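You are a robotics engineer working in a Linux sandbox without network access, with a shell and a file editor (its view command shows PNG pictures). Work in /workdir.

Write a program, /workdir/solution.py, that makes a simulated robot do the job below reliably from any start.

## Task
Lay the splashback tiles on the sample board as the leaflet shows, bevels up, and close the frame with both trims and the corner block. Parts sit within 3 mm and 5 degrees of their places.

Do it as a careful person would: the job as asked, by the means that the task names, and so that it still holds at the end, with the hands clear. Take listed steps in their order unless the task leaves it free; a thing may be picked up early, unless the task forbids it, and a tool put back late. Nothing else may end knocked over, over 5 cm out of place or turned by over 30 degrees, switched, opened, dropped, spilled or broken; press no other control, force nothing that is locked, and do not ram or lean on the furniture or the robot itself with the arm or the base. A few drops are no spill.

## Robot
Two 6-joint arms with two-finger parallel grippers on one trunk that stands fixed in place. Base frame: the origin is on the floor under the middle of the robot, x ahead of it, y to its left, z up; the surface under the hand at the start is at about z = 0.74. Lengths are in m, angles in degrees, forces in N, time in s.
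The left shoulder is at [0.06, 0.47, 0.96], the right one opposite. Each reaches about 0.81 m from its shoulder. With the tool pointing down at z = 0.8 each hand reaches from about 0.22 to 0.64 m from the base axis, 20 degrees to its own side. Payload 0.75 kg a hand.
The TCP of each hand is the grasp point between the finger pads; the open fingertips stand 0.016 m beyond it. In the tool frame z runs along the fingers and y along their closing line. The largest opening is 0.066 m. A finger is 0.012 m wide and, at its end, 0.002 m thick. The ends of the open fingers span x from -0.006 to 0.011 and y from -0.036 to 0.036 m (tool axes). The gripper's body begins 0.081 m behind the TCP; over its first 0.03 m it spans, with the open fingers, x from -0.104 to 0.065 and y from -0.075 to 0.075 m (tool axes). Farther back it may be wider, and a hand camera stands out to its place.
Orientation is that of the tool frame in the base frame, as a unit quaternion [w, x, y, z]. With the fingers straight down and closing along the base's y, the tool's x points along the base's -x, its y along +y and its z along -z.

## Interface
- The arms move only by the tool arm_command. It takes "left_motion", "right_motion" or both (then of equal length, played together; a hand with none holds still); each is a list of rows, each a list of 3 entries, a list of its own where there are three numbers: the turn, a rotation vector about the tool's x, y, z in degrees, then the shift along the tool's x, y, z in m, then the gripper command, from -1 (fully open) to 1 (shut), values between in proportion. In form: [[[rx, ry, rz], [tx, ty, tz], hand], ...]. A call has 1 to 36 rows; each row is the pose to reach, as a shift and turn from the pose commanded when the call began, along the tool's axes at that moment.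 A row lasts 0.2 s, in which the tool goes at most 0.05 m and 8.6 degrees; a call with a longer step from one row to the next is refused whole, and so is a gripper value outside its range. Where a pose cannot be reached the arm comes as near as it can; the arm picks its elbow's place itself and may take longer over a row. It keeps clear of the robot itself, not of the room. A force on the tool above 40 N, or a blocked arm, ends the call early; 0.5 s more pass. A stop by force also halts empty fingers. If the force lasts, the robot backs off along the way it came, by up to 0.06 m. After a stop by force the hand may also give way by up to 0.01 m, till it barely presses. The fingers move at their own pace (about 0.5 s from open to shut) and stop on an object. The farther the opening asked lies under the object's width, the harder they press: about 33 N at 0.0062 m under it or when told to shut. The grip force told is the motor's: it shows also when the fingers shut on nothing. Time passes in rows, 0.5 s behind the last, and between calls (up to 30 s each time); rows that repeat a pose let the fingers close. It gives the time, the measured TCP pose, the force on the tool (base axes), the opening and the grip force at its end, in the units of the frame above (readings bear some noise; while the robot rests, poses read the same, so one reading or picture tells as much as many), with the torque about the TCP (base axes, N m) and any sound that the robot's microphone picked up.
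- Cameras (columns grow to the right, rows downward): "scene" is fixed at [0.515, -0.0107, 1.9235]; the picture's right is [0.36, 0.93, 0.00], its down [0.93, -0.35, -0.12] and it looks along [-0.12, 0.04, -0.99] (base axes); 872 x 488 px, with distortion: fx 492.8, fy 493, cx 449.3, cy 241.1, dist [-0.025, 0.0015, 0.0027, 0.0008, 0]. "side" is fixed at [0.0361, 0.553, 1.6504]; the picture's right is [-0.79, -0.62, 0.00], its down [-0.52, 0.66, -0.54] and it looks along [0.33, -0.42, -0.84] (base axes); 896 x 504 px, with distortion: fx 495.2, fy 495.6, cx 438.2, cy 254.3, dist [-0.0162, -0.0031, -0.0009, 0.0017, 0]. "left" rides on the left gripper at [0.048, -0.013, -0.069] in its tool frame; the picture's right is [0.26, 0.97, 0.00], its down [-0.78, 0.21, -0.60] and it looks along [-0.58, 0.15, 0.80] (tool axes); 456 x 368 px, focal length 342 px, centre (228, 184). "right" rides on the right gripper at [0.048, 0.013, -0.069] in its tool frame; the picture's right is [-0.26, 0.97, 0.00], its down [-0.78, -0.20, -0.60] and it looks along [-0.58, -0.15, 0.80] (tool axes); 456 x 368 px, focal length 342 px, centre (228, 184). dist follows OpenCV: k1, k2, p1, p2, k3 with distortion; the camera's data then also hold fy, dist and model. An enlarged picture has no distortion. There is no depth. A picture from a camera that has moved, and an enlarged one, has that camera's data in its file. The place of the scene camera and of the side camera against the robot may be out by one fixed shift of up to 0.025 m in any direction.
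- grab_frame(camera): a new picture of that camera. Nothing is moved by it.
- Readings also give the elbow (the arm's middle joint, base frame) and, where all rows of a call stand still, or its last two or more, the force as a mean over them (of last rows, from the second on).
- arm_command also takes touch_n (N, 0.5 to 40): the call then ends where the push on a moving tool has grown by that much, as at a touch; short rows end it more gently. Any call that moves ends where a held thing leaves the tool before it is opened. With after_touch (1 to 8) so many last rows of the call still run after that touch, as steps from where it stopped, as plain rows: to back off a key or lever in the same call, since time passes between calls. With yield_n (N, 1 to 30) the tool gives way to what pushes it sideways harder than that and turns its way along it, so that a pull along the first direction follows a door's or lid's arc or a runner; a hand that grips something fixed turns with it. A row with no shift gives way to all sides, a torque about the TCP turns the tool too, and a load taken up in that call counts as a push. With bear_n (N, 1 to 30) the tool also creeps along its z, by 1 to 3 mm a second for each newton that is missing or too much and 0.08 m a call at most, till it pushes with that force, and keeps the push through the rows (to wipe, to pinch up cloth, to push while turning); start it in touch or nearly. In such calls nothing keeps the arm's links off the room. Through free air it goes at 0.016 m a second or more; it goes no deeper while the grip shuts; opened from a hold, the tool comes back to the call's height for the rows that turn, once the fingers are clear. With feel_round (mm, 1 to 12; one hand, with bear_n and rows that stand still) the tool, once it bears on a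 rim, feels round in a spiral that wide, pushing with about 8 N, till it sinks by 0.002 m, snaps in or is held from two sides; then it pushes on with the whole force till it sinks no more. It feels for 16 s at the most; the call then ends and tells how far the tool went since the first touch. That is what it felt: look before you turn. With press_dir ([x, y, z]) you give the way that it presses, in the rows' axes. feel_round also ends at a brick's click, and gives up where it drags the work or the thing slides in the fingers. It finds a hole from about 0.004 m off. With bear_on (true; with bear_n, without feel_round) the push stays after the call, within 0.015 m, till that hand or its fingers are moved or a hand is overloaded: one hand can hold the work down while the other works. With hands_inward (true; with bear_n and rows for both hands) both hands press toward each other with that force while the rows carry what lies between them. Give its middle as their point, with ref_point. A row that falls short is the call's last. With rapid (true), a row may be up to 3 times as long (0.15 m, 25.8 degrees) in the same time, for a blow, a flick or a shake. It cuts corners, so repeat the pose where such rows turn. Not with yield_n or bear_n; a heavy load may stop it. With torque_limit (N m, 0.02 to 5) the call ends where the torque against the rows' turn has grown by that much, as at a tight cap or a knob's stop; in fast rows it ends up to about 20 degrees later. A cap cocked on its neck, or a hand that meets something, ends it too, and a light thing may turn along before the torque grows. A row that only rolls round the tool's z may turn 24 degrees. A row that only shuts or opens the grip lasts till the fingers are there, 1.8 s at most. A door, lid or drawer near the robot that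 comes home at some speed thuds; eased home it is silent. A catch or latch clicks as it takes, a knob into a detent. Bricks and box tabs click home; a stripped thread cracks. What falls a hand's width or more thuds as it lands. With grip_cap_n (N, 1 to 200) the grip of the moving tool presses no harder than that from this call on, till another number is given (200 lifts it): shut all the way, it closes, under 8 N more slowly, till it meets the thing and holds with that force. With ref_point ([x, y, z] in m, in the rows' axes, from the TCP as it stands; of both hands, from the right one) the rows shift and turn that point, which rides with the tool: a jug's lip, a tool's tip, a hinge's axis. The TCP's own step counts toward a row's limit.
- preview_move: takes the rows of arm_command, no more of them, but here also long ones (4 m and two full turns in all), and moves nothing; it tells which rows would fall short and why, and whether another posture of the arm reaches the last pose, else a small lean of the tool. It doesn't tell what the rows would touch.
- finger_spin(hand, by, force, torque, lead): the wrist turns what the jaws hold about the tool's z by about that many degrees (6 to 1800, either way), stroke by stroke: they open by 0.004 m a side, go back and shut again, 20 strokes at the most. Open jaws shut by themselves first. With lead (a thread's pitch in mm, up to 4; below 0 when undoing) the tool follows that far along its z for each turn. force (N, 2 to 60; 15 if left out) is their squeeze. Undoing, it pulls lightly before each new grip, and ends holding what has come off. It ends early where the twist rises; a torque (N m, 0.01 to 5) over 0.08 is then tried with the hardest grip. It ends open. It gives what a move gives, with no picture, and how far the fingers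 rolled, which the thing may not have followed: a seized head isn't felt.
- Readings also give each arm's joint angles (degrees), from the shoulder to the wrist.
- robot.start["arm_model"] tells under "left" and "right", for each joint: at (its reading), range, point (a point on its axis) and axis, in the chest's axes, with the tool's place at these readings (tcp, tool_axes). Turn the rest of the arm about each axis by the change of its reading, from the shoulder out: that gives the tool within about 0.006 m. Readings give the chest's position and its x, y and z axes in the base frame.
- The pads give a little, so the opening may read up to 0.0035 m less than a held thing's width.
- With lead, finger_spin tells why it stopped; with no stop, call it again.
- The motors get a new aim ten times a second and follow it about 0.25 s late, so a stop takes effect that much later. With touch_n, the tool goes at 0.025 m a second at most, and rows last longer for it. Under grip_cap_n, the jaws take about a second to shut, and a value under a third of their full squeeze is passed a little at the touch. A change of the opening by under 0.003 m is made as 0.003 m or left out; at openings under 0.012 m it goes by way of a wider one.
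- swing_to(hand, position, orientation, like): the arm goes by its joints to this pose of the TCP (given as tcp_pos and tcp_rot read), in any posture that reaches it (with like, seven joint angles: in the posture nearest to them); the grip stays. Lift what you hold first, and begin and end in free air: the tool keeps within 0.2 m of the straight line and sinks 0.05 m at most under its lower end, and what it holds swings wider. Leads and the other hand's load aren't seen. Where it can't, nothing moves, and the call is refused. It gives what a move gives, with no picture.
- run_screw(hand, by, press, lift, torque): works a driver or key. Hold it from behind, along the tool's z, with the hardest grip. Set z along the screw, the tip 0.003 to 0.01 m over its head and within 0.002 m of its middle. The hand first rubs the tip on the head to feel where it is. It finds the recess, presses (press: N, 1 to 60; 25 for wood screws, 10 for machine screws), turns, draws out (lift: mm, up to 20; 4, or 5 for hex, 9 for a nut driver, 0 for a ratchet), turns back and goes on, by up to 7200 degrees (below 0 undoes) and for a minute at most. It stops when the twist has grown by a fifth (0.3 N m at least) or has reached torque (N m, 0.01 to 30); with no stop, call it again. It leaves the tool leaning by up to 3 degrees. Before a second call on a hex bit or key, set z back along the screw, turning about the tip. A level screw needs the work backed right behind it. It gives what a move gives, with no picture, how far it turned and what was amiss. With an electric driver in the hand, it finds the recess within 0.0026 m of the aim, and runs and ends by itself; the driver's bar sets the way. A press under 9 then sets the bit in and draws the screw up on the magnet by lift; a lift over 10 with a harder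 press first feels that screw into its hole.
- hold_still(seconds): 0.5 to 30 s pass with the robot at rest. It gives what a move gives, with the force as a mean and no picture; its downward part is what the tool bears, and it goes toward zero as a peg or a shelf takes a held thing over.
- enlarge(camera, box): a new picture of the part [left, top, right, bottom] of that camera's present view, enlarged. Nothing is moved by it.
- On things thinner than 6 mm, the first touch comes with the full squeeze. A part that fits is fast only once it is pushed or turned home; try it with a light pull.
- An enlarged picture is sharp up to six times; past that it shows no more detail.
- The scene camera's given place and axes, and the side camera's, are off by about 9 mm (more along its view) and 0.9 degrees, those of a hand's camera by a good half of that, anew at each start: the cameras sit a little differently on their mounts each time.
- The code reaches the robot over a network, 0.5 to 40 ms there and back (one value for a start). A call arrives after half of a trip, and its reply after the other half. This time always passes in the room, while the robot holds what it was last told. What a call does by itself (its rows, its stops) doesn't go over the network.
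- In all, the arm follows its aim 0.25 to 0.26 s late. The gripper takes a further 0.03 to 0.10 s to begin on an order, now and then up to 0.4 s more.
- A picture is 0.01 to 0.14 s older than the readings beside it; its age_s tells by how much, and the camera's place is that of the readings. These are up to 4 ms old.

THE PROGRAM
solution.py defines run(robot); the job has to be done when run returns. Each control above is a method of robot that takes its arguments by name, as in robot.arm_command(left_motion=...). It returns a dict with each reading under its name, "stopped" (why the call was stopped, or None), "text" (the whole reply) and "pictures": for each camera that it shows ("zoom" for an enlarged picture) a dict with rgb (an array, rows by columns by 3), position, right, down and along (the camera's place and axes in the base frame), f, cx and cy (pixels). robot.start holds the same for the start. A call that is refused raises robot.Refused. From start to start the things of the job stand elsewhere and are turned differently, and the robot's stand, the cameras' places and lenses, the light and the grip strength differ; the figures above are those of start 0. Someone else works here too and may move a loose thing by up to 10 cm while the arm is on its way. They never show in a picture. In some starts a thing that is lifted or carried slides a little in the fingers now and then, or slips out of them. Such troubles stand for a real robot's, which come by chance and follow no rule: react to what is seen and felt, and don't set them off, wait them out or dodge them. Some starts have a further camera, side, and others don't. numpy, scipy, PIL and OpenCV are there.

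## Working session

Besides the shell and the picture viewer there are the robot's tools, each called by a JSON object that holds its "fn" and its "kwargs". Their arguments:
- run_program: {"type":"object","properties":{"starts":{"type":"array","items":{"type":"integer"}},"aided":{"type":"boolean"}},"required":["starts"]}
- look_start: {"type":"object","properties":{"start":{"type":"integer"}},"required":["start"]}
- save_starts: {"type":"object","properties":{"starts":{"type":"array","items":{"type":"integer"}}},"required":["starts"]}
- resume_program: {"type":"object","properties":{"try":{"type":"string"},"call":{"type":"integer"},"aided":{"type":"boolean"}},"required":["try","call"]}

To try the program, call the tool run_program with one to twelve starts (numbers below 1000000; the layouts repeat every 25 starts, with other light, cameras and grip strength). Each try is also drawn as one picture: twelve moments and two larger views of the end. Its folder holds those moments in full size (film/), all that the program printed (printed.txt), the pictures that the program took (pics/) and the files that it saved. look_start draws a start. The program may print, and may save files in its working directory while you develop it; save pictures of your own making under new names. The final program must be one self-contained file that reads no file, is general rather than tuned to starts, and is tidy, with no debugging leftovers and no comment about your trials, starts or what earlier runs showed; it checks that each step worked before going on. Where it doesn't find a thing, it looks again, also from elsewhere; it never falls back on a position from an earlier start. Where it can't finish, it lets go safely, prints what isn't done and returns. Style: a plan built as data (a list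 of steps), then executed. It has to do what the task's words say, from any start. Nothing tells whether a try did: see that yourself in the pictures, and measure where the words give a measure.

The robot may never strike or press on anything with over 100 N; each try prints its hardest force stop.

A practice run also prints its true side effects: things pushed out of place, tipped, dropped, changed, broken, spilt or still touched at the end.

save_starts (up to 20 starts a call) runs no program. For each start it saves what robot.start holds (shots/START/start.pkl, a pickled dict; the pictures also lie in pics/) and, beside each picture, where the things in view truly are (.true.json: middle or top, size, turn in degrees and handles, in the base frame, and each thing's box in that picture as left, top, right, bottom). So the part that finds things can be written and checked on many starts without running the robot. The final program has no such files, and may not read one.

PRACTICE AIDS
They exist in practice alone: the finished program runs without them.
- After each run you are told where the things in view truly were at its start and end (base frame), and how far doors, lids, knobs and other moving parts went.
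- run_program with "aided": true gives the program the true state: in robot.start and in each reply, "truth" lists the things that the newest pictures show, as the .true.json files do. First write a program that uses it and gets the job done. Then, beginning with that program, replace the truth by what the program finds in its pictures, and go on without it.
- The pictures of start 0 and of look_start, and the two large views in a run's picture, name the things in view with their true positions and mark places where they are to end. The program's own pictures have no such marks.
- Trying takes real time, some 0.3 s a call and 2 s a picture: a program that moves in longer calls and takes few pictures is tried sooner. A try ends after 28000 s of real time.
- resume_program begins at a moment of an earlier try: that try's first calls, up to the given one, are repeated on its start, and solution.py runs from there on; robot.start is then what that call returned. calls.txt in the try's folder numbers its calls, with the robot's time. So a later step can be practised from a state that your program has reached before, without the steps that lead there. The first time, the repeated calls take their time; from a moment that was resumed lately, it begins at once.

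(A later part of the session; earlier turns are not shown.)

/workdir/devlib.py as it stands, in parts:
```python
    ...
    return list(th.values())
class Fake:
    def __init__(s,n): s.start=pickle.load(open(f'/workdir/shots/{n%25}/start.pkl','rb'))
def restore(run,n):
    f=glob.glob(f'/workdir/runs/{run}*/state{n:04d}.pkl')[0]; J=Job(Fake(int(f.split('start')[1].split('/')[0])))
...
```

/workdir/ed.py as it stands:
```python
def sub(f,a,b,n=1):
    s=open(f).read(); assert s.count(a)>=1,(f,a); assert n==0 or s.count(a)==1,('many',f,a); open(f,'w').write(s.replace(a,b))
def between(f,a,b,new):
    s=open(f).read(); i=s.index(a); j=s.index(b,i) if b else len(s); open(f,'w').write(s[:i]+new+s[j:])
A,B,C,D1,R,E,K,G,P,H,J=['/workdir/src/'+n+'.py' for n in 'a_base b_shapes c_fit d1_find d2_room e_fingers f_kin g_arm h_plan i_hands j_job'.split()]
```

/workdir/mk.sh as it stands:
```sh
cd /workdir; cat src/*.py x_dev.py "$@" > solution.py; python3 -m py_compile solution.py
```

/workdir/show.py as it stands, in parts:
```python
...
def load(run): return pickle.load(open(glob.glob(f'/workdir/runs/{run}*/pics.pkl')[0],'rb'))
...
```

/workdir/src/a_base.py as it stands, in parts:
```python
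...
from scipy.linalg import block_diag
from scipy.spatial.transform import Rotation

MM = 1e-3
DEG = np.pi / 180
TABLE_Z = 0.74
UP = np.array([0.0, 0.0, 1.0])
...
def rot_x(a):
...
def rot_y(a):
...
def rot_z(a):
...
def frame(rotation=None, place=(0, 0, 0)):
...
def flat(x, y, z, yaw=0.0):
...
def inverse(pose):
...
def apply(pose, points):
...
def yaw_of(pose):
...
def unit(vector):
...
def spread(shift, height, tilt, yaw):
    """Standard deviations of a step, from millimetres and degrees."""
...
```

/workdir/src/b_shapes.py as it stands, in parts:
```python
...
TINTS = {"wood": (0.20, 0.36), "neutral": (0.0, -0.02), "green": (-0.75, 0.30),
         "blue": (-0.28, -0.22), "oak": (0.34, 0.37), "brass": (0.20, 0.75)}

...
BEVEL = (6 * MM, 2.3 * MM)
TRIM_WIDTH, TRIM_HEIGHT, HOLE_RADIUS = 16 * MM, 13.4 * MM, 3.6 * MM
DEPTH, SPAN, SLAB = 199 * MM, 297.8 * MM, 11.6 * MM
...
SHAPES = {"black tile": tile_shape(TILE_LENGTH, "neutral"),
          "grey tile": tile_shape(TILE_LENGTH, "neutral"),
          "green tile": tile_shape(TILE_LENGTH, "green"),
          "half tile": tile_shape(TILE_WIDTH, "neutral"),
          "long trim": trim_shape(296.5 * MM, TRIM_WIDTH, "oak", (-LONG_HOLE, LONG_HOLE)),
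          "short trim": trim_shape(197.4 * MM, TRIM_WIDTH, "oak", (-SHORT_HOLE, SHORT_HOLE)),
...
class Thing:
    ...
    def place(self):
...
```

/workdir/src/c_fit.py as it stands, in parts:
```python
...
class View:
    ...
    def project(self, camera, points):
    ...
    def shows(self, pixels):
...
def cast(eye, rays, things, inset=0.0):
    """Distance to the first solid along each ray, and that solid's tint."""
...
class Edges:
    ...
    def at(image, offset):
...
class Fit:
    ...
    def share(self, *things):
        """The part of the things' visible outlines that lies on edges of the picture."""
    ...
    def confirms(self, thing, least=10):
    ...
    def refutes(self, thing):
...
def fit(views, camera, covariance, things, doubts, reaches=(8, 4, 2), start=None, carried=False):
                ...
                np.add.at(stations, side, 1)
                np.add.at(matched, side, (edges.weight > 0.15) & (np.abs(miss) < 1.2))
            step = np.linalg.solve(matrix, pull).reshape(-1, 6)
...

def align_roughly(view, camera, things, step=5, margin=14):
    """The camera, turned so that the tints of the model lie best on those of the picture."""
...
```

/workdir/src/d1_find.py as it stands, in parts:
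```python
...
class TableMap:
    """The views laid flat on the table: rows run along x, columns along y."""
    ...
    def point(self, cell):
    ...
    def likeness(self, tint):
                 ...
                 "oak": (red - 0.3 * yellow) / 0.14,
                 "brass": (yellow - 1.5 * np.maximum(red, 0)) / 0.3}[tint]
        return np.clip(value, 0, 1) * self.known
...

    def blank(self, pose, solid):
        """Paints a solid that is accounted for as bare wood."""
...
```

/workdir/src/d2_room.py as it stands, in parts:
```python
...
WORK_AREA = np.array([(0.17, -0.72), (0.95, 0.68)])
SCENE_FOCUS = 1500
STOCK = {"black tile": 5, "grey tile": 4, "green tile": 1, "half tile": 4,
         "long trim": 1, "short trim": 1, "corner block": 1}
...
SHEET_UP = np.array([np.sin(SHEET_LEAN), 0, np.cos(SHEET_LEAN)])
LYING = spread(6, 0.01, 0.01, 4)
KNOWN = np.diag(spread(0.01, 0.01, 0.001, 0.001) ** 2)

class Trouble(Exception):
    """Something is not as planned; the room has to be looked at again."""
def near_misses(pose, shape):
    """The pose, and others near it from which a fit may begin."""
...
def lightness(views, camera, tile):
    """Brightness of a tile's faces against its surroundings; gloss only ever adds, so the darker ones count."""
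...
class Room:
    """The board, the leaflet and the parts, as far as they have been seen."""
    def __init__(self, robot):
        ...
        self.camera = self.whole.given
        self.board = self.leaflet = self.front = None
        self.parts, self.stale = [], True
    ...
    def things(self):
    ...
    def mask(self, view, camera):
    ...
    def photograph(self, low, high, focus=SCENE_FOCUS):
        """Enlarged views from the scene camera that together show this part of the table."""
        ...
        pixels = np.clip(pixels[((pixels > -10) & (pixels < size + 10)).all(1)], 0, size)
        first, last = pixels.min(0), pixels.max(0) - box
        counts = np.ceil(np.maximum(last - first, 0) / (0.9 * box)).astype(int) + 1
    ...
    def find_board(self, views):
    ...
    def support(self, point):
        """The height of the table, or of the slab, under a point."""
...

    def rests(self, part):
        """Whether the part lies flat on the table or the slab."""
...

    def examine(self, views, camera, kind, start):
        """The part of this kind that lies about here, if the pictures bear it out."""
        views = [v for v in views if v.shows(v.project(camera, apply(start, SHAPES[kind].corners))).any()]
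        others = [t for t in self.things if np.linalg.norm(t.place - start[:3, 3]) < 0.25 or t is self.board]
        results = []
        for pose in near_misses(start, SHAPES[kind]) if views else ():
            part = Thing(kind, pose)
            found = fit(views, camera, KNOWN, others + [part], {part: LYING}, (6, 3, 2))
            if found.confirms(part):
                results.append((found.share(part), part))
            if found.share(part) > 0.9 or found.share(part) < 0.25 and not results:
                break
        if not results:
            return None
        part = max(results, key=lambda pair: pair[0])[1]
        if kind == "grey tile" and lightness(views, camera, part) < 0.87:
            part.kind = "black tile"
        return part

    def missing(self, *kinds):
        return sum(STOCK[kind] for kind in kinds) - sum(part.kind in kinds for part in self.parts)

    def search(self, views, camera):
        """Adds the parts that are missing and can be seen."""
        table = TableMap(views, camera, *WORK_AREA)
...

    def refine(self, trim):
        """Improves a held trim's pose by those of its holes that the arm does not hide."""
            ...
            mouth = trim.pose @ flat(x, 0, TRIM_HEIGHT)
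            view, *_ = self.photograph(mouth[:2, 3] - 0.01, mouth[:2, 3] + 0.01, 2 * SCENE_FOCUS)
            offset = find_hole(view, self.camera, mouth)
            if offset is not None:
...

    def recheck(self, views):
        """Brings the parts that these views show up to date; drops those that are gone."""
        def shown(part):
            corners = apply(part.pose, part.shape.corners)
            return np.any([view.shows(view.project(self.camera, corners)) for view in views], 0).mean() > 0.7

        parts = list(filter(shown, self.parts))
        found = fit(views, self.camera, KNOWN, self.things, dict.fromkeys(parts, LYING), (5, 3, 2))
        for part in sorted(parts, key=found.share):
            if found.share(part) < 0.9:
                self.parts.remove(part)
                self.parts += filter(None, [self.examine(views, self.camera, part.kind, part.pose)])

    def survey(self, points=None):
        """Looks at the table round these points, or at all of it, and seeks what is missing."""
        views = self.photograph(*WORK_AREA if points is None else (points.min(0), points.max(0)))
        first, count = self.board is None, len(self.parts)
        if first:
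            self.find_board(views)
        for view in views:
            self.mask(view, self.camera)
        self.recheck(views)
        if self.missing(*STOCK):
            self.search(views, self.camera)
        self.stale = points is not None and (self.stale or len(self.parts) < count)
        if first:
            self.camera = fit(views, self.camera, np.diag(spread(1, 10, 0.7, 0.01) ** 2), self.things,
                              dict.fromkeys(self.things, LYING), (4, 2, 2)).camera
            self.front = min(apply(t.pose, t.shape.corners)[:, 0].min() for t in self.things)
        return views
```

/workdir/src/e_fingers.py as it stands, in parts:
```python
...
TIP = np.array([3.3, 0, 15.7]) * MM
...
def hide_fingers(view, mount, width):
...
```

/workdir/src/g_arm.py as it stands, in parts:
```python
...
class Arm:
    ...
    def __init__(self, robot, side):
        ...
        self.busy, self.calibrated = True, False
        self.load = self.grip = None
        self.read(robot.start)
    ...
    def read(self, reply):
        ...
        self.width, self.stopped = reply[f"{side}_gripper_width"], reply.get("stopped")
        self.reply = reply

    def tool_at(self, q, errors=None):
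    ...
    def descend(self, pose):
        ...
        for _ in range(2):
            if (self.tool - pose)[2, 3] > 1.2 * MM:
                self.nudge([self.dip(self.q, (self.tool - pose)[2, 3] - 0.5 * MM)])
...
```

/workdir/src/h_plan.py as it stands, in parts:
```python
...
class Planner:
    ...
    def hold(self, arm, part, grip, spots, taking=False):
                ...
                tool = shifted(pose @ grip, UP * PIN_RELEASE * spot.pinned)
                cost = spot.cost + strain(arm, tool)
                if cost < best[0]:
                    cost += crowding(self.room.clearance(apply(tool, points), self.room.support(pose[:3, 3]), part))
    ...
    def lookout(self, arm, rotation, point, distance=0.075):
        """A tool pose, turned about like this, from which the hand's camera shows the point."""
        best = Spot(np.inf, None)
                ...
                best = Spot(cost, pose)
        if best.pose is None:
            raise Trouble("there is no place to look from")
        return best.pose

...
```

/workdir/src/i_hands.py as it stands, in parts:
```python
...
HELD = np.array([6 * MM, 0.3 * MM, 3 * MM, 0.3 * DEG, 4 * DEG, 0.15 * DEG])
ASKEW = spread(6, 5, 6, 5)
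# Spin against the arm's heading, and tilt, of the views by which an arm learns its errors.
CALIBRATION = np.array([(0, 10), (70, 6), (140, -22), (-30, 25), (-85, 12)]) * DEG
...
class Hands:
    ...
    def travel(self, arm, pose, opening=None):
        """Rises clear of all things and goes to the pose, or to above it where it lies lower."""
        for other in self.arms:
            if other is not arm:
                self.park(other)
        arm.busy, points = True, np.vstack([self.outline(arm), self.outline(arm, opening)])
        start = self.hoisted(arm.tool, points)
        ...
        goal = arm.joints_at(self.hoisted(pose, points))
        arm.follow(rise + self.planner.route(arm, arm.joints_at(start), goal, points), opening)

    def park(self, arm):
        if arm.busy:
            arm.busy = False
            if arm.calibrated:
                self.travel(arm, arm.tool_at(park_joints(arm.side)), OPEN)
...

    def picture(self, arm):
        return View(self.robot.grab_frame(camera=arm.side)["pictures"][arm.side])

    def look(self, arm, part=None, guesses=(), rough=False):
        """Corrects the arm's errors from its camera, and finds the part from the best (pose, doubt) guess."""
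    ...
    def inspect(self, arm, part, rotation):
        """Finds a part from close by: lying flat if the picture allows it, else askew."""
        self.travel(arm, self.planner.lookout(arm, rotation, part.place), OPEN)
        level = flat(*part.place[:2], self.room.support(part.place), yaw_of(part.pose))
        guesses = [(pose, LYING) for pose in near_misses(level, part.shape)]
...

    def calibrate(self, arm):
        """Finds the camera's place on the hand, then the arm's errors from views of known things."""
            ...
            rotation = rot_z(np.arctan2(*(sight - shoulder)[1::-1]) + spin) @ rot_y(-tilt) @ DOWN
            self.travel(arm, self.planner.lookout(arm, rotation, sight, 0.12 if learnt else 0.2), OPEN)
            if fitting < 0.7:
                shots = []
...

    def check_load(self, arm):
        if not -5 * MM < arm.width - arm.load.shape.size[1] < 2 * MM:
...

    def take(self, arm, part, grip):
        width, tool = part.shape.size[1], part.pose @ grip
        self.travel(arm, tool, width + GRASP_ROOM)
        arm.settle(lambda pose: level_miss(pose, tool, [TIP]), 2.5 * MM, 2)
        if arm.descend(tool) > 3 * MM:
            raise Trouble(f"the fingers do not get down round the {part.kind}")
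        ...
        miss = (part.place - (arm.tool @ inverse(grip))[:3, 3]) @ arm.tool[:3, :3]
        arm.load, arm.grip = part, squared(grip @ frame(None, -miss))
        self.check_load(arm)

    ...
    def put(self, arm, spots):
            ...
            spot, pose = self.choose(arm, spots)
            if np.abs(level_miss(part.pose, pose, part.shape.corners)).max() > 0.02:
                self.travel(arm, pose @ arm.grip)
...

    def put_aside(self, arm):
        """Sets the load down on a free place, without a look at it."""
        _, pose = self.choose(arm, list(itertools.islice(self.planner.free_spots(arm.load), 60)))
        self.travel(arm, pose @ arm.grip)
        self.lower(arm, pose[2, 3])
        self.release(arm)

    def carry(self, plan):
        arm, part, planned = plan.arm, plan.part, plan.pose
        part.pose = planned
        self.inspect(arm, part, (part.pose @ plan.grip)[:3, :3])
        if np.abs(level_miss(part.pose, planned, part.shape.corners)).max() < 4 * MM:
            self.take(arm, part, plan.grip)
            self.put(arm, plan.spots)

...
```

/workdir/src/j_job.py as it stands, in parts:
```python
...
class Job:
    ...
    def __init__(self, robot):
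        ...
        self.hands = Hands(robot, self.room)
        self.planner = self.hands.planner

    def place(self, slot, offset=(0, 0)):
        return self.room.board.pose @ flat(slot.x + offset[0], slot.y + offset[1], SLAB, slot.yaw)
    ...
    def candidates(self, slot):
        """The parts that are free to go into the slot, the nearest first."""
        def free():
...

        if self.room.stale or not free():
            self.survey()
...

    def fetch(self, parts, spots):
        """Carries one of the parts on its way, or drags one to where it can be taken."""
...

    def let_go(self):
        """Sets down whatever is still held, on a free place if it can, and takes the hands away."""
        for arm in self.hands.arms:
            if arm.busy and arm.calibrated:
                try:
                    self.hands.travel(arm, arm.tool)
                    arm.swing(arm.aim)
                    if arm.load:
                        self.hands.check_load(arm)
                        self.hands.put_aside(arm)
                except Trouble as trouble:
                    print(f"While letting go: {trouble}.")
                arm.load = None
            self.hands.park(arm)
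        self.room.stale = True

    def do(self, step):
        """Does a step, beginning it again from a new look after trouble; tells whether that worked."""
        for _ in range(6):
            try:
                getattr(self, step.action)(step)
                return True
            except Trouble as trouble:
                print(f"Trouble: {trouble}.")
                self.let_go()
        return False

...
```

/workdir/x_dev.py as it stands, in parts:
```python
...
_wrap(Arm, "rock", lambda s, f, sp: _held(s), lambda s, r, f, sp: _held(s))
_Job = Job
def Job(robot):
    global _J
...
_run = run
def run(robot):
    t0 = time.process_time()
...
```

View /workdir/v/a.jpg

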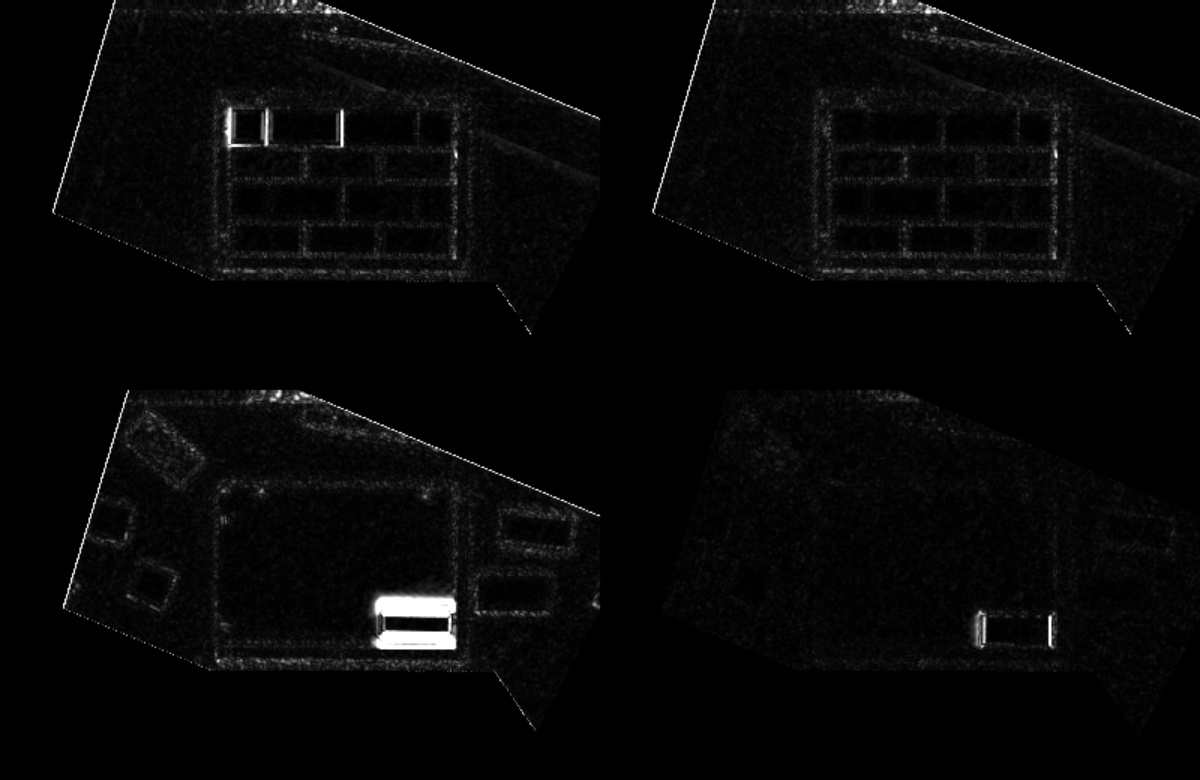

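```bash
cd /workdir && cat > /tmp/e.py <<'EOF'
import sys; sys.path.insert(0,'/workdir')
from ed import *
sub(A, 'from scipy.spatial', 'from scipy.optimize import linprog\nfrom scipy.spatial')
sub(B, '"brass": (0.20, 0.75)', '"brass": (0.08, 0.55)')
sub(B, '13.4 * MM, 3.6 * MM', '13.4 * MM, 3.7 * MM')
sub(C, '''                np.add.at(matched, side, (edges.weight > 0.15) & (np.abs(miss) < 1.2))''',
'''                close = np.abs(miss) < np.maximum(1.2, 0.45 * MM * view.f / seen[:, 2])
                np.add.at(matched, side, (edges.weight > 0.15) & close)''')
sub(D1, '"brass": (yellow - 1.5 * np.maximum(red, 0)) / 0.3}', '"brass": np.minimum((yellow - 1.8 * red) / 0.3, np.minimum(yellow + 0.15, red + 0.35) / 0.1)}')
sub(D1, '''    def blank(self, pose, solid):''', '''    def blank_unchanged(self, before):
        """Paints as bare wood all that looks as it did before."""
        change = cv2.blur(np.log((self.rgb + 20) / (before + 20)) * self.known[..., None], (2, 2))
        changed = cv2.morphologyEx(np.uint8(np.abs(change).max(-1) > 0.08), cv2.MORPH_CLOSE, np.ones((19, 19)))
        self.tint[changed == 0] = TINTS["wood"]

    def blank(self, pose, solid):''')
sub(R, 'self.board = self.leaflet = self.front = None', 'self.board = self.leaflet = self.front = self.memory = None')
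sub(R, '''        first, last = pixels.min(0), pixels.max(0) - box''', '''        if len(pixels) == 0:
            return []
        first, last = pixels.min(0), pixels.max(0) - box''')
sub(R, '''    def rests(self, part):''', '''    def resting(self, shape, pose, things):
        """The pose in which a part that lies about here comes to rest on the table and on these things."""
        level = flat(*pose[:2, 3], TABLE_Z, yaw_of(pose))
        points = shape.sole * np.r_[1 - 5 * MM / np.array(shape.size[:2]), 0]
        for x in shape.holes:
            points = points[np.hypot(points[:, 0] - x, points[:, 1]) > HOLE_RADIUS + 1.5 * MM]
        eye = level[:3, 3] + 50 * UP
        rays = unit(apply(level, points) - eye)
        heights = np.maximum(50 + rays[:, 2] * cast(eye, rays, things)[0], 0)
        along, across, height = linprog([0, 0, 1], -(points + UP), -heights, bounds=(None, None)).x
        return level @ frame(rot_y(-np.arctan(along)) @ rot_x(np.arctan(across)), height * UP)

    def rests(self, part):''')
between(R, '    def examine(self, views, camera, kind, start):', '    def missing(self', '''    def examine(self, views, camera, kind, start):
        """The part of this kind that lies about here, if the pictures bear it out; it rests on lower things."""
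        shape = SHAPES[kind]
        views = [v for v in views if v.shows(v.project(camera, apply(start, shape.corners))).any()]
        others = [t for t in self.things if np.linalg.norm(t.place - start[:3, 3]) < 0.25 or t is self.board]
        below = [t for t in others if t.place[2] < start[2, 3] - 2 * MM or t is self.board]
        results = []
        for pose in near_misses(start, shape) if views else ():
            part = Thing(kind, pose)
            for reaches in ((6, 3), (3, 2)):
                part.pose = self.resting(shape, part.pose, below)
                found = fit(views, camera, KNOWN, others + [part], {part: LYING if self.rests(part) else ASKEW}, reaches)
            if found.confirms(part) and all(np.linalg.norm((t.place - part.place)[:2]) > 6 * MM for t in others[1:]):
                results.append((found.share(part), part))
            if found.share(part) > 0.9 or found.share(part) < 0.25 and not results:
                break
        if not results:
            return None
        part = max(results, key=lambda pair: pair[0])[1]
        if kind == "grey tile" and lightness(views, camera, part) < 0.87:
            part.kind = "black tile"
        return part

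''')
between(R, '    def search(self, views, camera):', '    def refine(self', '''    def search(self, views, camera, before=None):
        """Adds the missing parts that can be seen: beside the known ones, or where it looked otherwise before."""
        table, settled = TableMap(views, camera, *WORK_AREA), []
        if before is not None:
            table.blank_unchanged(before)
            settled = list(self.parts)
        for solid in self.board.shape.solids[1:3]:
            table.blank(self.board.pose, solid)
        for kinds in (("grey tile", "black tile"), ("green tile",), ("half tile",),
                      ("long trim",), ("short trim",), ("corner block",)):
            if not self.missing(*kinds):
                continue
            for part in set(self.parts) - set(settled):
                table.blank(part.pose, part.shape.solids[0])
            shape, wanted = SHAPES[kinds[0]], [kind for kind in kinds if self.missing(kind) > 0]
            yaws = np.arange(0, shape.period, min(10 * DEG, 8 * MM / shape.size[0]))
            for score, x, y, yaw in table.search(shape.solids[0].tint, shape.size, yaws, self.missing(*kinds) + 8):
                if score > 0.3 and self.missing(*kinds):
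                    self.parts += filter(None, [self.examine(views, camera, wanted[0], flat(x, y, self.ceiling, yaw))])

''')
sub(R, '''            view, *_ = self.photograph(mouth[:2, 3] - 0.01, mouth[:2, 3] + 0.01, 2 * SCENE_FOCUS)
''', '''            view, *_ = self.photograph(mouth[:2, 3] - 0.01, mouth[:2, 3] + 0.01, 2 * SCENE_FOCUS)
''')
between(R, '    def recheck(self, views):', None, '''    def recheck(self, views):
        """Brings the parts that these views show up to date; drops those that are gone."""
        def shown(part):
            corners = apply(part.pose, part.shape.corners)
            return np.any([view.shows(view.project(self.camera, corners)) for view in views], 0).mean() > 0.7

        parts = list(filter(shown, self.parts))
        found = fit(views, self.camera, KNOWN, self.things, dict.fromkeys(parts, LYING), (5, 3, 2))
        for part in sorted(parts, key=found.share):
            if found.share(part) < 0.9 and found.stations[part].sum() >= 10:
                self.parts.remove(part)
                self.parts += filter(None, [self.examine(views, self.camera, part.kind, part.pose)])

    def survey(self, points=None):
        """Looks at the table round these points, or at all of it, and seeks what is missing."""
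        views = self.photograph(*WORK_AREA if points is None else (points.min(0), points.max(0)))
        first, count = self.board is None, len(self.parts)
        if first:
            self.find_board(views)
        for view in views:
            self.mask(view, self.camera)
        if self.missing(*STOCK) and not first:
            self.search(views, self.camera, self.memory)
        self.recheck(views)
        if self.missing(*STOCK):
            self.search(views, self.camera)
        self.stale = points is not None and (self.stale or len(self.parts) < count)
        table = TableMap(views, self.camera, *WORK_AREA)
        if first:
            self.camera = fit(views, self.camera, np.diag(spread(1, 10, 0.7, 0.01) ** 2), self.things,
                              dict.fromkeys(self.things, LYING), (4, 2, 2)).camera
            self.front = min(apply(t.pose, t.shape.corners)[:, 0].min() for t in self.things)
            self.memory = TableMap(views, self.camera, *WORK_AREA).rgb
        elif not self.missing(*STOCK):
            self.memory[table.known] = table.rgb[table.known]
        return views
''')
sub(R, 'LYING = spread(6, 0.01, 0.01, 4)\n', 'LYING, ASKEW = spread(6, 0.01, 0.01, 4), spread(6, 5, 6, 5)\n')
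sub(H, 'ASKEW = spread(6, 5, 6, 5)\n', '')

sub(G, '''            if (self.tool - pose)[2, 3] > 1.2 * MM:''', '''            if (self.tool - pose)[2, 3] > 1.2 * MM and self.force[2] < 11:''')
sub(G, '''        self.reply = reply
''', '''        self.force = reply[f"{side}_contact_force"]
''')
sub(G, 'self.load = self.grip = None', 'self.load = self.grip = self.source = None')
sub(P, '''                cost = spot.cost + strain(arm, tool)
''', '''                cost = spot.cost + strain(arm, tool) + 0.1 * (part is arm.load) * (1 - pose[:3, 0] @ part.pose[:3, 0])
''')
sub(H, '''        arm.follow(rise + self.planner.route(arm, arm.joints_at(start), goal, points), opening)
''', '''        arm.follow(rise + self.planner.route(arm, arm.joints_at(start), goal, points), opening)
        if arm.load:
            arm.load.pose = arm.tool @ inverse(arm.grip)
        if np.abs((arm.q - np.clip(goal, JOINT_LOW, JOINT_HIGH)) * JOINT_LEVER).max() > 0.03:
            raise Trouble(f"the {arm.side} arm does not get where it is sent")
''')
between(H, '    def park(self, arm):', '    def picture(self', '''    def withdraw(self, arm):
        """Rises clear of all things, and makes sure of the commanded pose."""
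        points = self.outline(arm)
        arm.glide(self.hoisted(arm.tool, points))
        arm.swing(arm.aim)

    def park(self, arm):
        if arm.busy:
            if arm.calibrated:
                self.travel(arm, arm.tool_at(park_joints(arm.side)), OPEN)
            arm.swing(park_joints(arm.side))
            arm.busy = False

''')
sub(H, '''        for other in self.arms:
            if other is not arm:
                self.park(other)
        arm.busy, points = True,''', '''        for other in self.arms:
            if other is not arm and not arm.busy:
                self.park(other)
        arm.busy, points = True,''')
sub(H, '''    def calibrate(self, arm):''', '''    def scout(self):
        """Goes over the table with the hands' cameras, for parts that the scene camera has not found."""
        for y, x in itertools.product(np.arange(-0.6, 0.61, 0.2), (0.3, 0.48, 0.66)):
            sight = np.array([x, y, TABLE_Z])
            arm = min(self.arms, key=lambda arm: np.linalg.norm(sight - SHOULDERS[arm.side]))
            pose = self.planner.lookout(arm, rot_z(np.arctan2(*(sight - SHOULDERS[arm.side])[1::-1])) @ DOWN, sight, 0.17)
            if pose is not None and self.room.missing(*STOCK):
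                self.travel(arm, pose, OPEN)
                self.look(arm)
                view = self.picture(arm)
                hide_fingers(view, arm.mount, arm.width)
                self.room.mask(view, arm.tool @ arm.mount)
                self.room.search([view], arm.tool @ arm.mount)

    def calibrate(self, arm):''')
sub(P, '''        if best.pose is None:
            raise Trouble("there is no place to look from")
''', '')
sub(P, 'from which the hand\'s camera shows the point."""', 'from which the hand\'s camera shows the point; None if there is none."""')
sub(H, '''        self.travel(arm, self.planner.lookout(arm, rotation, part.place), OPEN)
        level''', '''        lookout = self.planner.lookout(arm, rotation, part.place)
        if lookout is None:
            raise Trouble(f"there is no place from which to look at the {part.kind}")
        self.travel(arm, lookout, OPEN)
        level''')
sub(H, '''            self.travel(arm, self.planner.lookout(arm, rotation, sight, 0.12 if learnt else 0.2), OPEN)
''', '''            lookout = self.planner.lookout(arm, rotation, sight, 0.12 if learnt else 0.2)
            if lookout is None:
                continue
            self.travel(arm, lookout, OPEN)
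''')
sub(H, '''        arm.load, arm.grip = part, squared(grip @ frame(None, -miss))
''', '''        arm.load, arm.grip, arm.source = part, squared(grip @ frame(None, -miss)), part.pose
''')
sub(H, '''            if np.abs(level_miss(part.pose, pose, part.shape.corners)).max() > 0.02:''',
       '''            if np.abs(level_miss(part.pose, pose, [(-0.1, 0, 0), (0.1, 0, 0)])).max() > 0.02:''')
between(H, '    def put_aside(self, arm):', '    def carry(self', '''    def put_aside(self, arm):
        """Sets the load down without a look at it: on a free place, or else where it was taken."""
        part = arm.load
        if part and not self.holds_load(arm):
            self.room.parts.remove(part)
            arm.load = None
        elif part:
            _, spot, pose = self.planner.hold(arm, part, arm.grip, list(itertools.islice(self.planner.free_spots(part), 60)))
            pose = pose if spot else arm.source
            self.travel(arm, pose @ arm.grip)
            self.lower(arm, pose[2, 3])
            self.release(arm)

''')
between(H, '    def check_load(self, arm):', '    def take(self', '''    def holds_load(self, arm):
        return arm.width > 4 * MM and arm.width > arm.opening + 2 * MM

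    def check_load(self, arm):
        if not -5 * MM < arm.width - arm.load.shape.size[1] < 2 * MM:
            raise Trouble(f"the {arm.load.kind} is not held")

''')
between(J, '    def let_go(self):', 'def run(robot):', '''    def let_go(self):
        """Sets down whatever is still held, and takes the hands away."""
        self.room.stale = True
        for arm in self.hands.arms:
            for _ in range(3):
                try:
                    if arm.busy and arm.calibrated:
                        self.hands.withdraw(arm)
                        self.hands.put_aside(arm)
                    self.hands.park(arm)
                except self.mishaps as mishap:
                    print(f"While letting go: {mishap}.")

    def do(self, step):
        """Does a step, beginning it again from a new look after trouble; tells whether that worked."""
        for _ in range(8):
            try:
                getattr(self, step.action)(step)
                return True
            except self.mishaps as mishap:
                print(f"Trouble: {mishap}.")
                self.let_go()
        return False


''')
sub(J, '''        self.planner = self.hands.planner
''', '''        self.planner = self.hands.planner
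        self.mishaps = (Trouble, robot.Refused)
''')
between(J, '        if self.room.stale or not free():', '    def fetch(self', '''        def aside(part):
            return self.room.rests(part) and self.room.support(part.place) == TABLE_Z

        if self.room.stale or not free():
            self.survey()
            if self.room.missing(*STOCK):
                self.hands.scout()
        if not free():
            raise Trouble(f"no {slot.kind} is seen")
        parts = sorted(free(), key=lambda part: (aside(part), np.linalg.norm(part.place - self.place(slot)[:3, 3])))
        return parts if aside(parts[0]) else parts[:1]

''')
sub(J, '"""The parts that are free to go into the slot, the nearest first."""', '"""The parts that are free to go into the slot; one that lies on the board or on another comes alone."""')
X='/workdir/x_dev.py'
sub(X, '_Job = Job\n', '''_read = Arm.read
def read(self, reply): _read(self, reply); self.reply = reply
Arm.read = read
_wrap(Hands, "scout", lambda s: "", lambda s, r: [k for k in STOCK if s.room.missing(k)])
_Job = Job
''')
sub('/workdir/devlib.py', 'class Fake:\n', 'class Fake:\n    class Refused(Exception): pass\n')
EOF
python3 /tmp/e.py && grep -n "busy" src/*.py
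```

```text
src/g_arm.py:32:        self.busy, self.calibrated = True, False
src/h_plan.py:142:        return 0.5 * any(other.busy for other in self.arms if other is not arm)
src/i_hands.py:45:            if other is not arm and not arm.busy:
src/i_hands.py:47:        arm.busy, points = True, np.vstack([self.outline(arm), self.outline(arm, opening)])
src/i_hands.py:67:        if arm.busy:
src/i_hands.py:71:            arm.busy = False
src/j_job.py:197:                    if arm.busy and arm.calibrated:
```

```bash
cd /workdir && cat > /tmp/e.py <<'EOF'
import sys; sys.path.insert(0,'/workdir')
from ed import *
sub(H, 'if other is not arm and not arm.busy:', 'if other is not arm:')
sub(H, '''    def holds_load(self, arm):
        return arm.width > 4 * MM and arm.width > arm.opening + 2 * MM

''', '')
sub(H, 'if part and not self.holds_load(arm):', 'if part and arm.width < arm.opening + 2 * MM:')
sub(H, '''    def look(self, arm, part=None''', '''    def glance(self, arm):
        """A view past the fingers, and where the camera is expected to be for it."""
        view = self.picture(arm)
        hide_fingers(view, arm.mount, arm.width)
        expected = arm.expected_camera(view)
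        self.room.mask(view, expected[0])
        return view, expected

    def look(self, arm, part=None''')
sub(H, '''        view = self.picture(arm)
        hide_fingers(view, arm.mount, arm.width)
        expected = camera, covariance, _ = arm.expected_camera(view)
        start = align_roughly(view, camera, self.room.things) if rough else camera
        self.room.mask(view, start)
''', '''        view, expected = self.glance(arm)
        camera, covariance, _ = expected
        start = align_roughly(view, camera, self.room.things) if rough else camera
        self.room.mask(view, start)
''')
sub(H, '''                view = self.picture(arm)
                hide_fingers(view, arm.mount, arm.width)
                self.room.mask(view, arm.tool @ arm.mount)
                self.room.search([view], arm.tool @ arm.mount)
''', '''                view, (camera, *_) = self.glance(arm)
                self.room.search([view], camera)
''')
sub(H, '''        arm.settle(lambda pose: level_miss(pose, tool, [TIP]), 2.5 * MM, 2)
''', '''        view, (camera, covariance, _) = self.glance(arm)
        if fit([view], camera, covariance, self.room.things, {part: NEARBY}).refutes(part):
            raise Trouble(f"the {part.kind} has gone from under the hand")
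        arm.settle(lambda pose: level_miss(pose, tool, [TIP]), 2.5 * MM, 2)
''')
sub(H, '''        width, tool = part.shape.size[1], part.pose @ grip
''', '''        width, tool = part.shape.size[1], part.pose @ grip
''')
EOF
python3 /tmp/e.py && sed -n 75,125p src/i_hands.py && timeout 500 python3 t19.py 0 1 2 3 4 5 6 7 8 9 10 11 12 22 2>&1 | cut -c1-150
```

```text
    def glance(self, arm):
        """A view past the fingers, and where the camera is expected to be for it."""
        view = self.picture(arm)
        hide_fingers(view, arm.mount, arm.width)
        expected = arm.expected_camera(view)
        self.room.mask(view, expected[0])
        return view, expected

    def look(self, arm, part=None, guesses=(), rough=False):
        """Corrects the arm's errors from its camera, and finds the part from the best (pose, doubt) guess."""
        view, expected = self.glance(arm)
        camera, covariance, _ = expected
        start = align_roughly(view, camera, self.room.things) if rough else camera
        self.room.mask(view, start)
        results, carried = [], part is not None and part is arm.load
        for pose, doubt in guesses or [(None, None)]:
            others = [Thing(t.kind, t.pose) for t in self.room.things if t is not part]
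            twins = [Thing(part.kind, pose)] if part else []
            doubts = {**dict.fromkeys(others[1:], NEARBY), **dict.fromkeys(twins, doubt)}
            found = fit([view], camera, covariance, others + twins, doubts,
                        (20, 12, 8, 4, 2, 2) if rough else (14, 8, 4, 2, 2), start, carried)
            present = [thing for thing in others if not found.refutes(thing)]
            if found.share(*present, *twins) > 0.6 and all(
                    found.confirms(twin, 6 if carried else 10)
                    and twin.place[2] > self.room.support(twin.place) - 1.5 * MM for twin in twins):
                merit = sum(found.matched[twin].sum() for twin in twins) * (0.85 if doubt is ASKEW else 1)
                results.append((merit, found, twins))
                if found.share(*twins) > 0.85:
                    break
        if not results:
            return False
        _, found, twins = max(results, key=lambda result: result[0])
        arm.learn(expected, found)
        if part:
            part.pose = arm.tool @ arm.mount @ inverse(found.camera) @ twins[0].pose if carried else twins[0].pose
        return True

    def inspect(self, arm, part, rotation):
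        """Finds a part from close by: lying flat if the picture allows it, else askew."""
        lookout = self.planner.lookout(arm, rotation, part.place)
        if lookout is None:
            raise Trouble(f"there is no place from which to look at the {part.kind}")
        self.travel(arm, lookout, OPEN)
        level = flat(*part.place[:2], self.room.support(part.place), yaw_of(part.pose))
        guesses = [(pose, LYING) for pose in near_misses(level, part.shape)]
        guesses.insert(len(guesses) if self.room.rests(part) else 0, (part.pose, ASKEW))
        if not self.look(arm, part, guesses):
            raise Trouble(f"the {part.kind} is not where it should be")

    def scout(self):
0 17 t 9.8 minshare 0.92 blk [np.float64(1.0)] scale 0.9996 res 0.7 [0.49, 0.53, 0.56, 0.61, 0.65] [1.18, 1.19, 1.23, 1.28]
1 17 t 9.8 minshare 0.92 blk [np.float64(0.92)] scale 1.0005 res 0.6 [0.39, 0.4, 0.56, 0.6, 0.61] [1.14, 1.17, 1.17, 1.19]
2 17 t 11.2 minshare 0.95 blk [np.float64(0.98)] scale 1.0016 res 0.8 [0.33, 0.39, 0.42, 0.56, 0.59] [1.14, 1.15, 1.19, 1.19]
3 17 t 9.8 minshare 0.97 blk [np.float64(1.0)] scale 1.0003 res 0.6 [0.37, 0.39, 0.41, 0.48, 0.58] [1.19, 1.21, 1.22, 1.25]
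4 17 t 9.4 minshare 0.79 blk [np.float64(1.0)] scale 0.9985 res 0.7 [0.33, 0.34, 0.4, 0.46, 0.53] [1.11, 1.23, 1.26, 1.28]
5 17 t 8.2 minshare 0.94 blk [np.float64(0.98)] scale 1.0003 res 0.6 [0.41, 0.43, 0.58, 0.59, 0.6] [1.21, 1.22, 1.22, 1.22]
6 17 t 9.3 minshare 0.95 blk [np.float64(1.0)] scale 1.0007 res 0.6 [0.42, 0.44, 0.44, 0.55, 0.57] [1.09, 1.13, 1.22, 1.22]
7 17 t 9.6 minshare 0.97 blk [np.float64(1.0)] scale 1.0000 res 0.7 [0.37, 0.37, 0.4, 0.52, 0.59] [1.13, 1.18, 1.2, 1.23]
8 17 t 9.9 minshare 0.96 blk [np.float64(0.98)] scale 0.9996 res 0.6 [0.38, 0.56, 0.57, 0.57, 0.58] [1.12, 1.2, 1.2, 1.22]
9 17 t 10.0 minshare 0.92 blk [np.float64(1.0)] scale 1.0004 res 0.5 [0.36, 0.45, 0.52, 0.59, 0.6] [1.15, 1.18, 1.19, 1.23]
10 17 t 8.6 minshare 0.97 blk [np.float64(1.0)] scale 1.0003 res 0.5 [0.36, 0.4, 0.43, 0.5, 0.59] [1.17, 1.18, 1.19, 1.23]
11 17 t 9.7 minshare 0.96 blk [np.float64(1.0)] scale 0.9994 res 0.9 [0.38, 0.41, 0.51, 0.52, 0.56] [1.15, 1.15, 1.19, 1.23]
12 17 t 8.8 minshare 0.84 blk [np.float64(0.96)] scale 0.9997 res 0.9 [0.32, 0.32, 0.33, 0.35, 0.37] [1.1, 1.11, 1.13, 1.21]
22 17 t 8.7 minshare 0.88 blk [np.float64(1.0)] scale 1.0000 res 0.9 [0.34, 0.4, 0.52, 0.55, 0.57] [1.08, 1.1, 1.11, 1.18]
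```

```bash
cd /workdir && cat > /tmp/e.py <<'EOF'
import sys; sys.path.insert(0,'/workdir')
from ed import *
sub(H, 'self.room.things, {part: NEARBY}).refutes(part)', 'self.room.things, {}).refutes(part)')
sub(R, '''        if not results:
            return None
        part = max(results, key=lambda pair: pair[0])[1]
        if kind == "grey tile" and lightness(views, camera, part) < 0.87:
            part.kind = "black tile"
        return part
''', '''        return max(results, key=lambda pair: pair[0])[1] if results else None
''')
sub(R, '''                if score > 0.3 and self.missing(*kinds):
                    self.parts += filter(None, [self.examine(views, camera, wanted[0], flat(x, y, self.ceiling, yaw))])
''', '''                part = score > 0.3 and self.missing(*kinds) \\
                    and self.examine(views, camera, wanted[0], flat(x, y, self.ceiling, yaw))
                if part:
                    part.kind = wanted[len(wanted) > 1 and int(lightness(views, camera, part) < 0.87)]
                    self.parts.append(part)
''')
EOF
python3 /tmp/e.py
cat > x_drop.py <<'EOF'
# dev: lets the load fall on some carries
_rng = np.random.default_rng(1); _DROP = dict(n=0, armed=False, done=set())
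_MAXTROUBLES = 40
_put2 = Hands.put
def put(self, arm, spots):
    _DROP["n"] += 1
    part = arm.load
    _DROP["armed"] = (len(part.shape.holes) and part.kind not in _DROP["done"]) or (_DROP["n"] > 4 and _DROP["n"] % 3 == 0 and not len(part.shape.holes))
    if _DROP["armed"]: _DROP["done"].add(part.kind)
    return _put2(self, arm, spots)
Hands.put = put
_follow2 = Arm.follow
def follow(self, path, opening=None, free=True):
    if _DROP["armed"] and self.load:
        _DROP["armed"] = False
        k = max(int(len(path) * _rng.uniform(0.62, 0.92)), 2); shut = self.opening
        _follow2(self, path[:k]); _log("DROP", self.load.kind, _board(self.tool @ inverse(self.grip)))
        _follow2(self, path[k:k + 3] or path[-1:], min(shut + 22 * MM, OPEN)); self.set_fingers(shut)
        raise Trouble("dropped for a test")
    return _follow2(self, path, opening, free)
Arm.follow = follow
EOF
sed -i 's/        elif .PRINT. in l:/        elif "DROP" in l: line+=" DROP"+l[l.index("b("):l.index("|")].replace("b","")+")"\n        elif "SCOUT" in l: line+=" SCOUT"\n&/' sm.py
bash mk.sh x_drop.py
```

```text
(no output)
```

{"fn": "run_program", "kwargs": {"starts": [3]}}

```text
start 3: the program ran to its end; ended at 1158 s after 882 calls; force stops 0; side effects: none; picture: runs/022_start3/film.png
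truly, at the start (base frame, m): black tile middle [0.384, 0.435, 0.745], turned 125.0 degrees; black tile middle [0.729, 0.391, 0.745], turned -85.0 degrees; black tile middle [0.406, -0.299, 0.745], turned -143.0 degrees; grey half tile middle [0.396, -0.506, 0.745], turned -25.0 degrees; grey tile middle [0.396, 0.285, 0.745], turned -84.0 degrees; grey tile middle [0.497, 0.199, 0.745], turned -60.0 degrees; grey half tile middle [0.596, -0.344, 0.745], turned 11.0 degrees; black tile middle [0.68, 0.244, 0.745], turned -38.0 degrees; green tile middle [0.5, -0.547, 0.745], turned 25.0 degrees; black tile middle [0.617, 0.401, 0.745], turned 115.0 degrees; grey half tile middle [0.481, -0.405, 0.745], turned 97.0 degrees; grey tile middle [0.501, 0.339, 0.745], turned -100.0 degrees; grey tile middle [0.497, 0.438, 0.745], turned 2.0 degrees; grey half tile middle [0.58, -0.435, 0.745], turned 50.0 degrees; short oak trim middle [0.72, -0.406, 0.747], turned 50.0 degrees; long oak trim middle [0.387, -0.058, 0.747], turned -85.0 degrees
truly, at the end (base frame, m): black tile middle [0.384, 0.435, 0.745], turned 125.0 degrees; black tile middle [0.729, 0.391, 0.745], turned -85.0 degrees; black tile middle [0.64, -0.049, 0.757], turned 90.0 degrees; grey half tile middle [0.396, -0.506, 0.745], turned -25.0 degrees; grey tile middle [0.533, -0.002, 0.757], turned 90.0 degrees; grey tile middle [0.449, 0.175, 0.745], turned -73.0 degrees; grey half tile middle [0.591, 0.075, 0.757], turned 0.0 degrees; black tile middle [0.64, -0.147, 0.757], turned -90.0 degrees; green tile middle [0.5, -0.547, 0.745], turned 25.0 degrees; black tile middle [0.64, 0.05, 0.757], turned 90.0 degrees; grey half tile middle [0.481, -0.405, 0.745], turned 97.0 degrees; grey tile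 middle [0.591, 0.0, 0.757], turned 90.0 degrees; grey tile middle [0.591, -0.1, 0.757], turned 90.0 degrees; grey half tile middle [0.59, -0.174, 0.757], turned 91.0 degrees; short oak trim middle [0.72, -0.406, 0.747], turned 50.0 degrees; long oak trim middle [0.387, -0.058, 0.747], turned -85.0 degrees
[448 s, call 261] Trouble: the black tile is not where it should be.
[474 s, call 290] Trouble: dropped for a test.
[585 s, call 387] Trouble: the half tile cannot be set down as it is held.
[615 s, call 419] Trouble: dropped for a test.
[834 s, call 563] Trouble: dropped for a test.
[889 s, call 608] Trouble: the grey tile does not lie well in the fingers.
[921 s, call 640] Trouble: dropped for a test.
[1115 s, call 777] Trouble: no black tile can be reached.
[1115 s, call 792] Trouble: no black tile can be reached.
[1115 s, call 807] Trouble: no black tile can be reached.
[1115 s, call 822] Trouble: no black tile can be reached.
[1115 s, call 837] Trouble: no black tile can be reached.
[1115 s, call 852] Trouble: no black tile can be reached.
[1115 s, call 867] Trouble: no black tile can be reached.
[1115 s, call 882] Trouble: no black tile can be reached.
[1115 s, call 882] Not done: the black tile in row 3, place 1; the green tile in row 3, place 2; the black tile in row 3, place 3; the half tile in row 4, place 1; the grey tile in row 4, place 2; the grey tile in row 4, place 3; the half tile in row 4, place 4; the corner block on the corner pin; the long trim on the near pins; the short trim on the right pins.
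cpu 180 s
```

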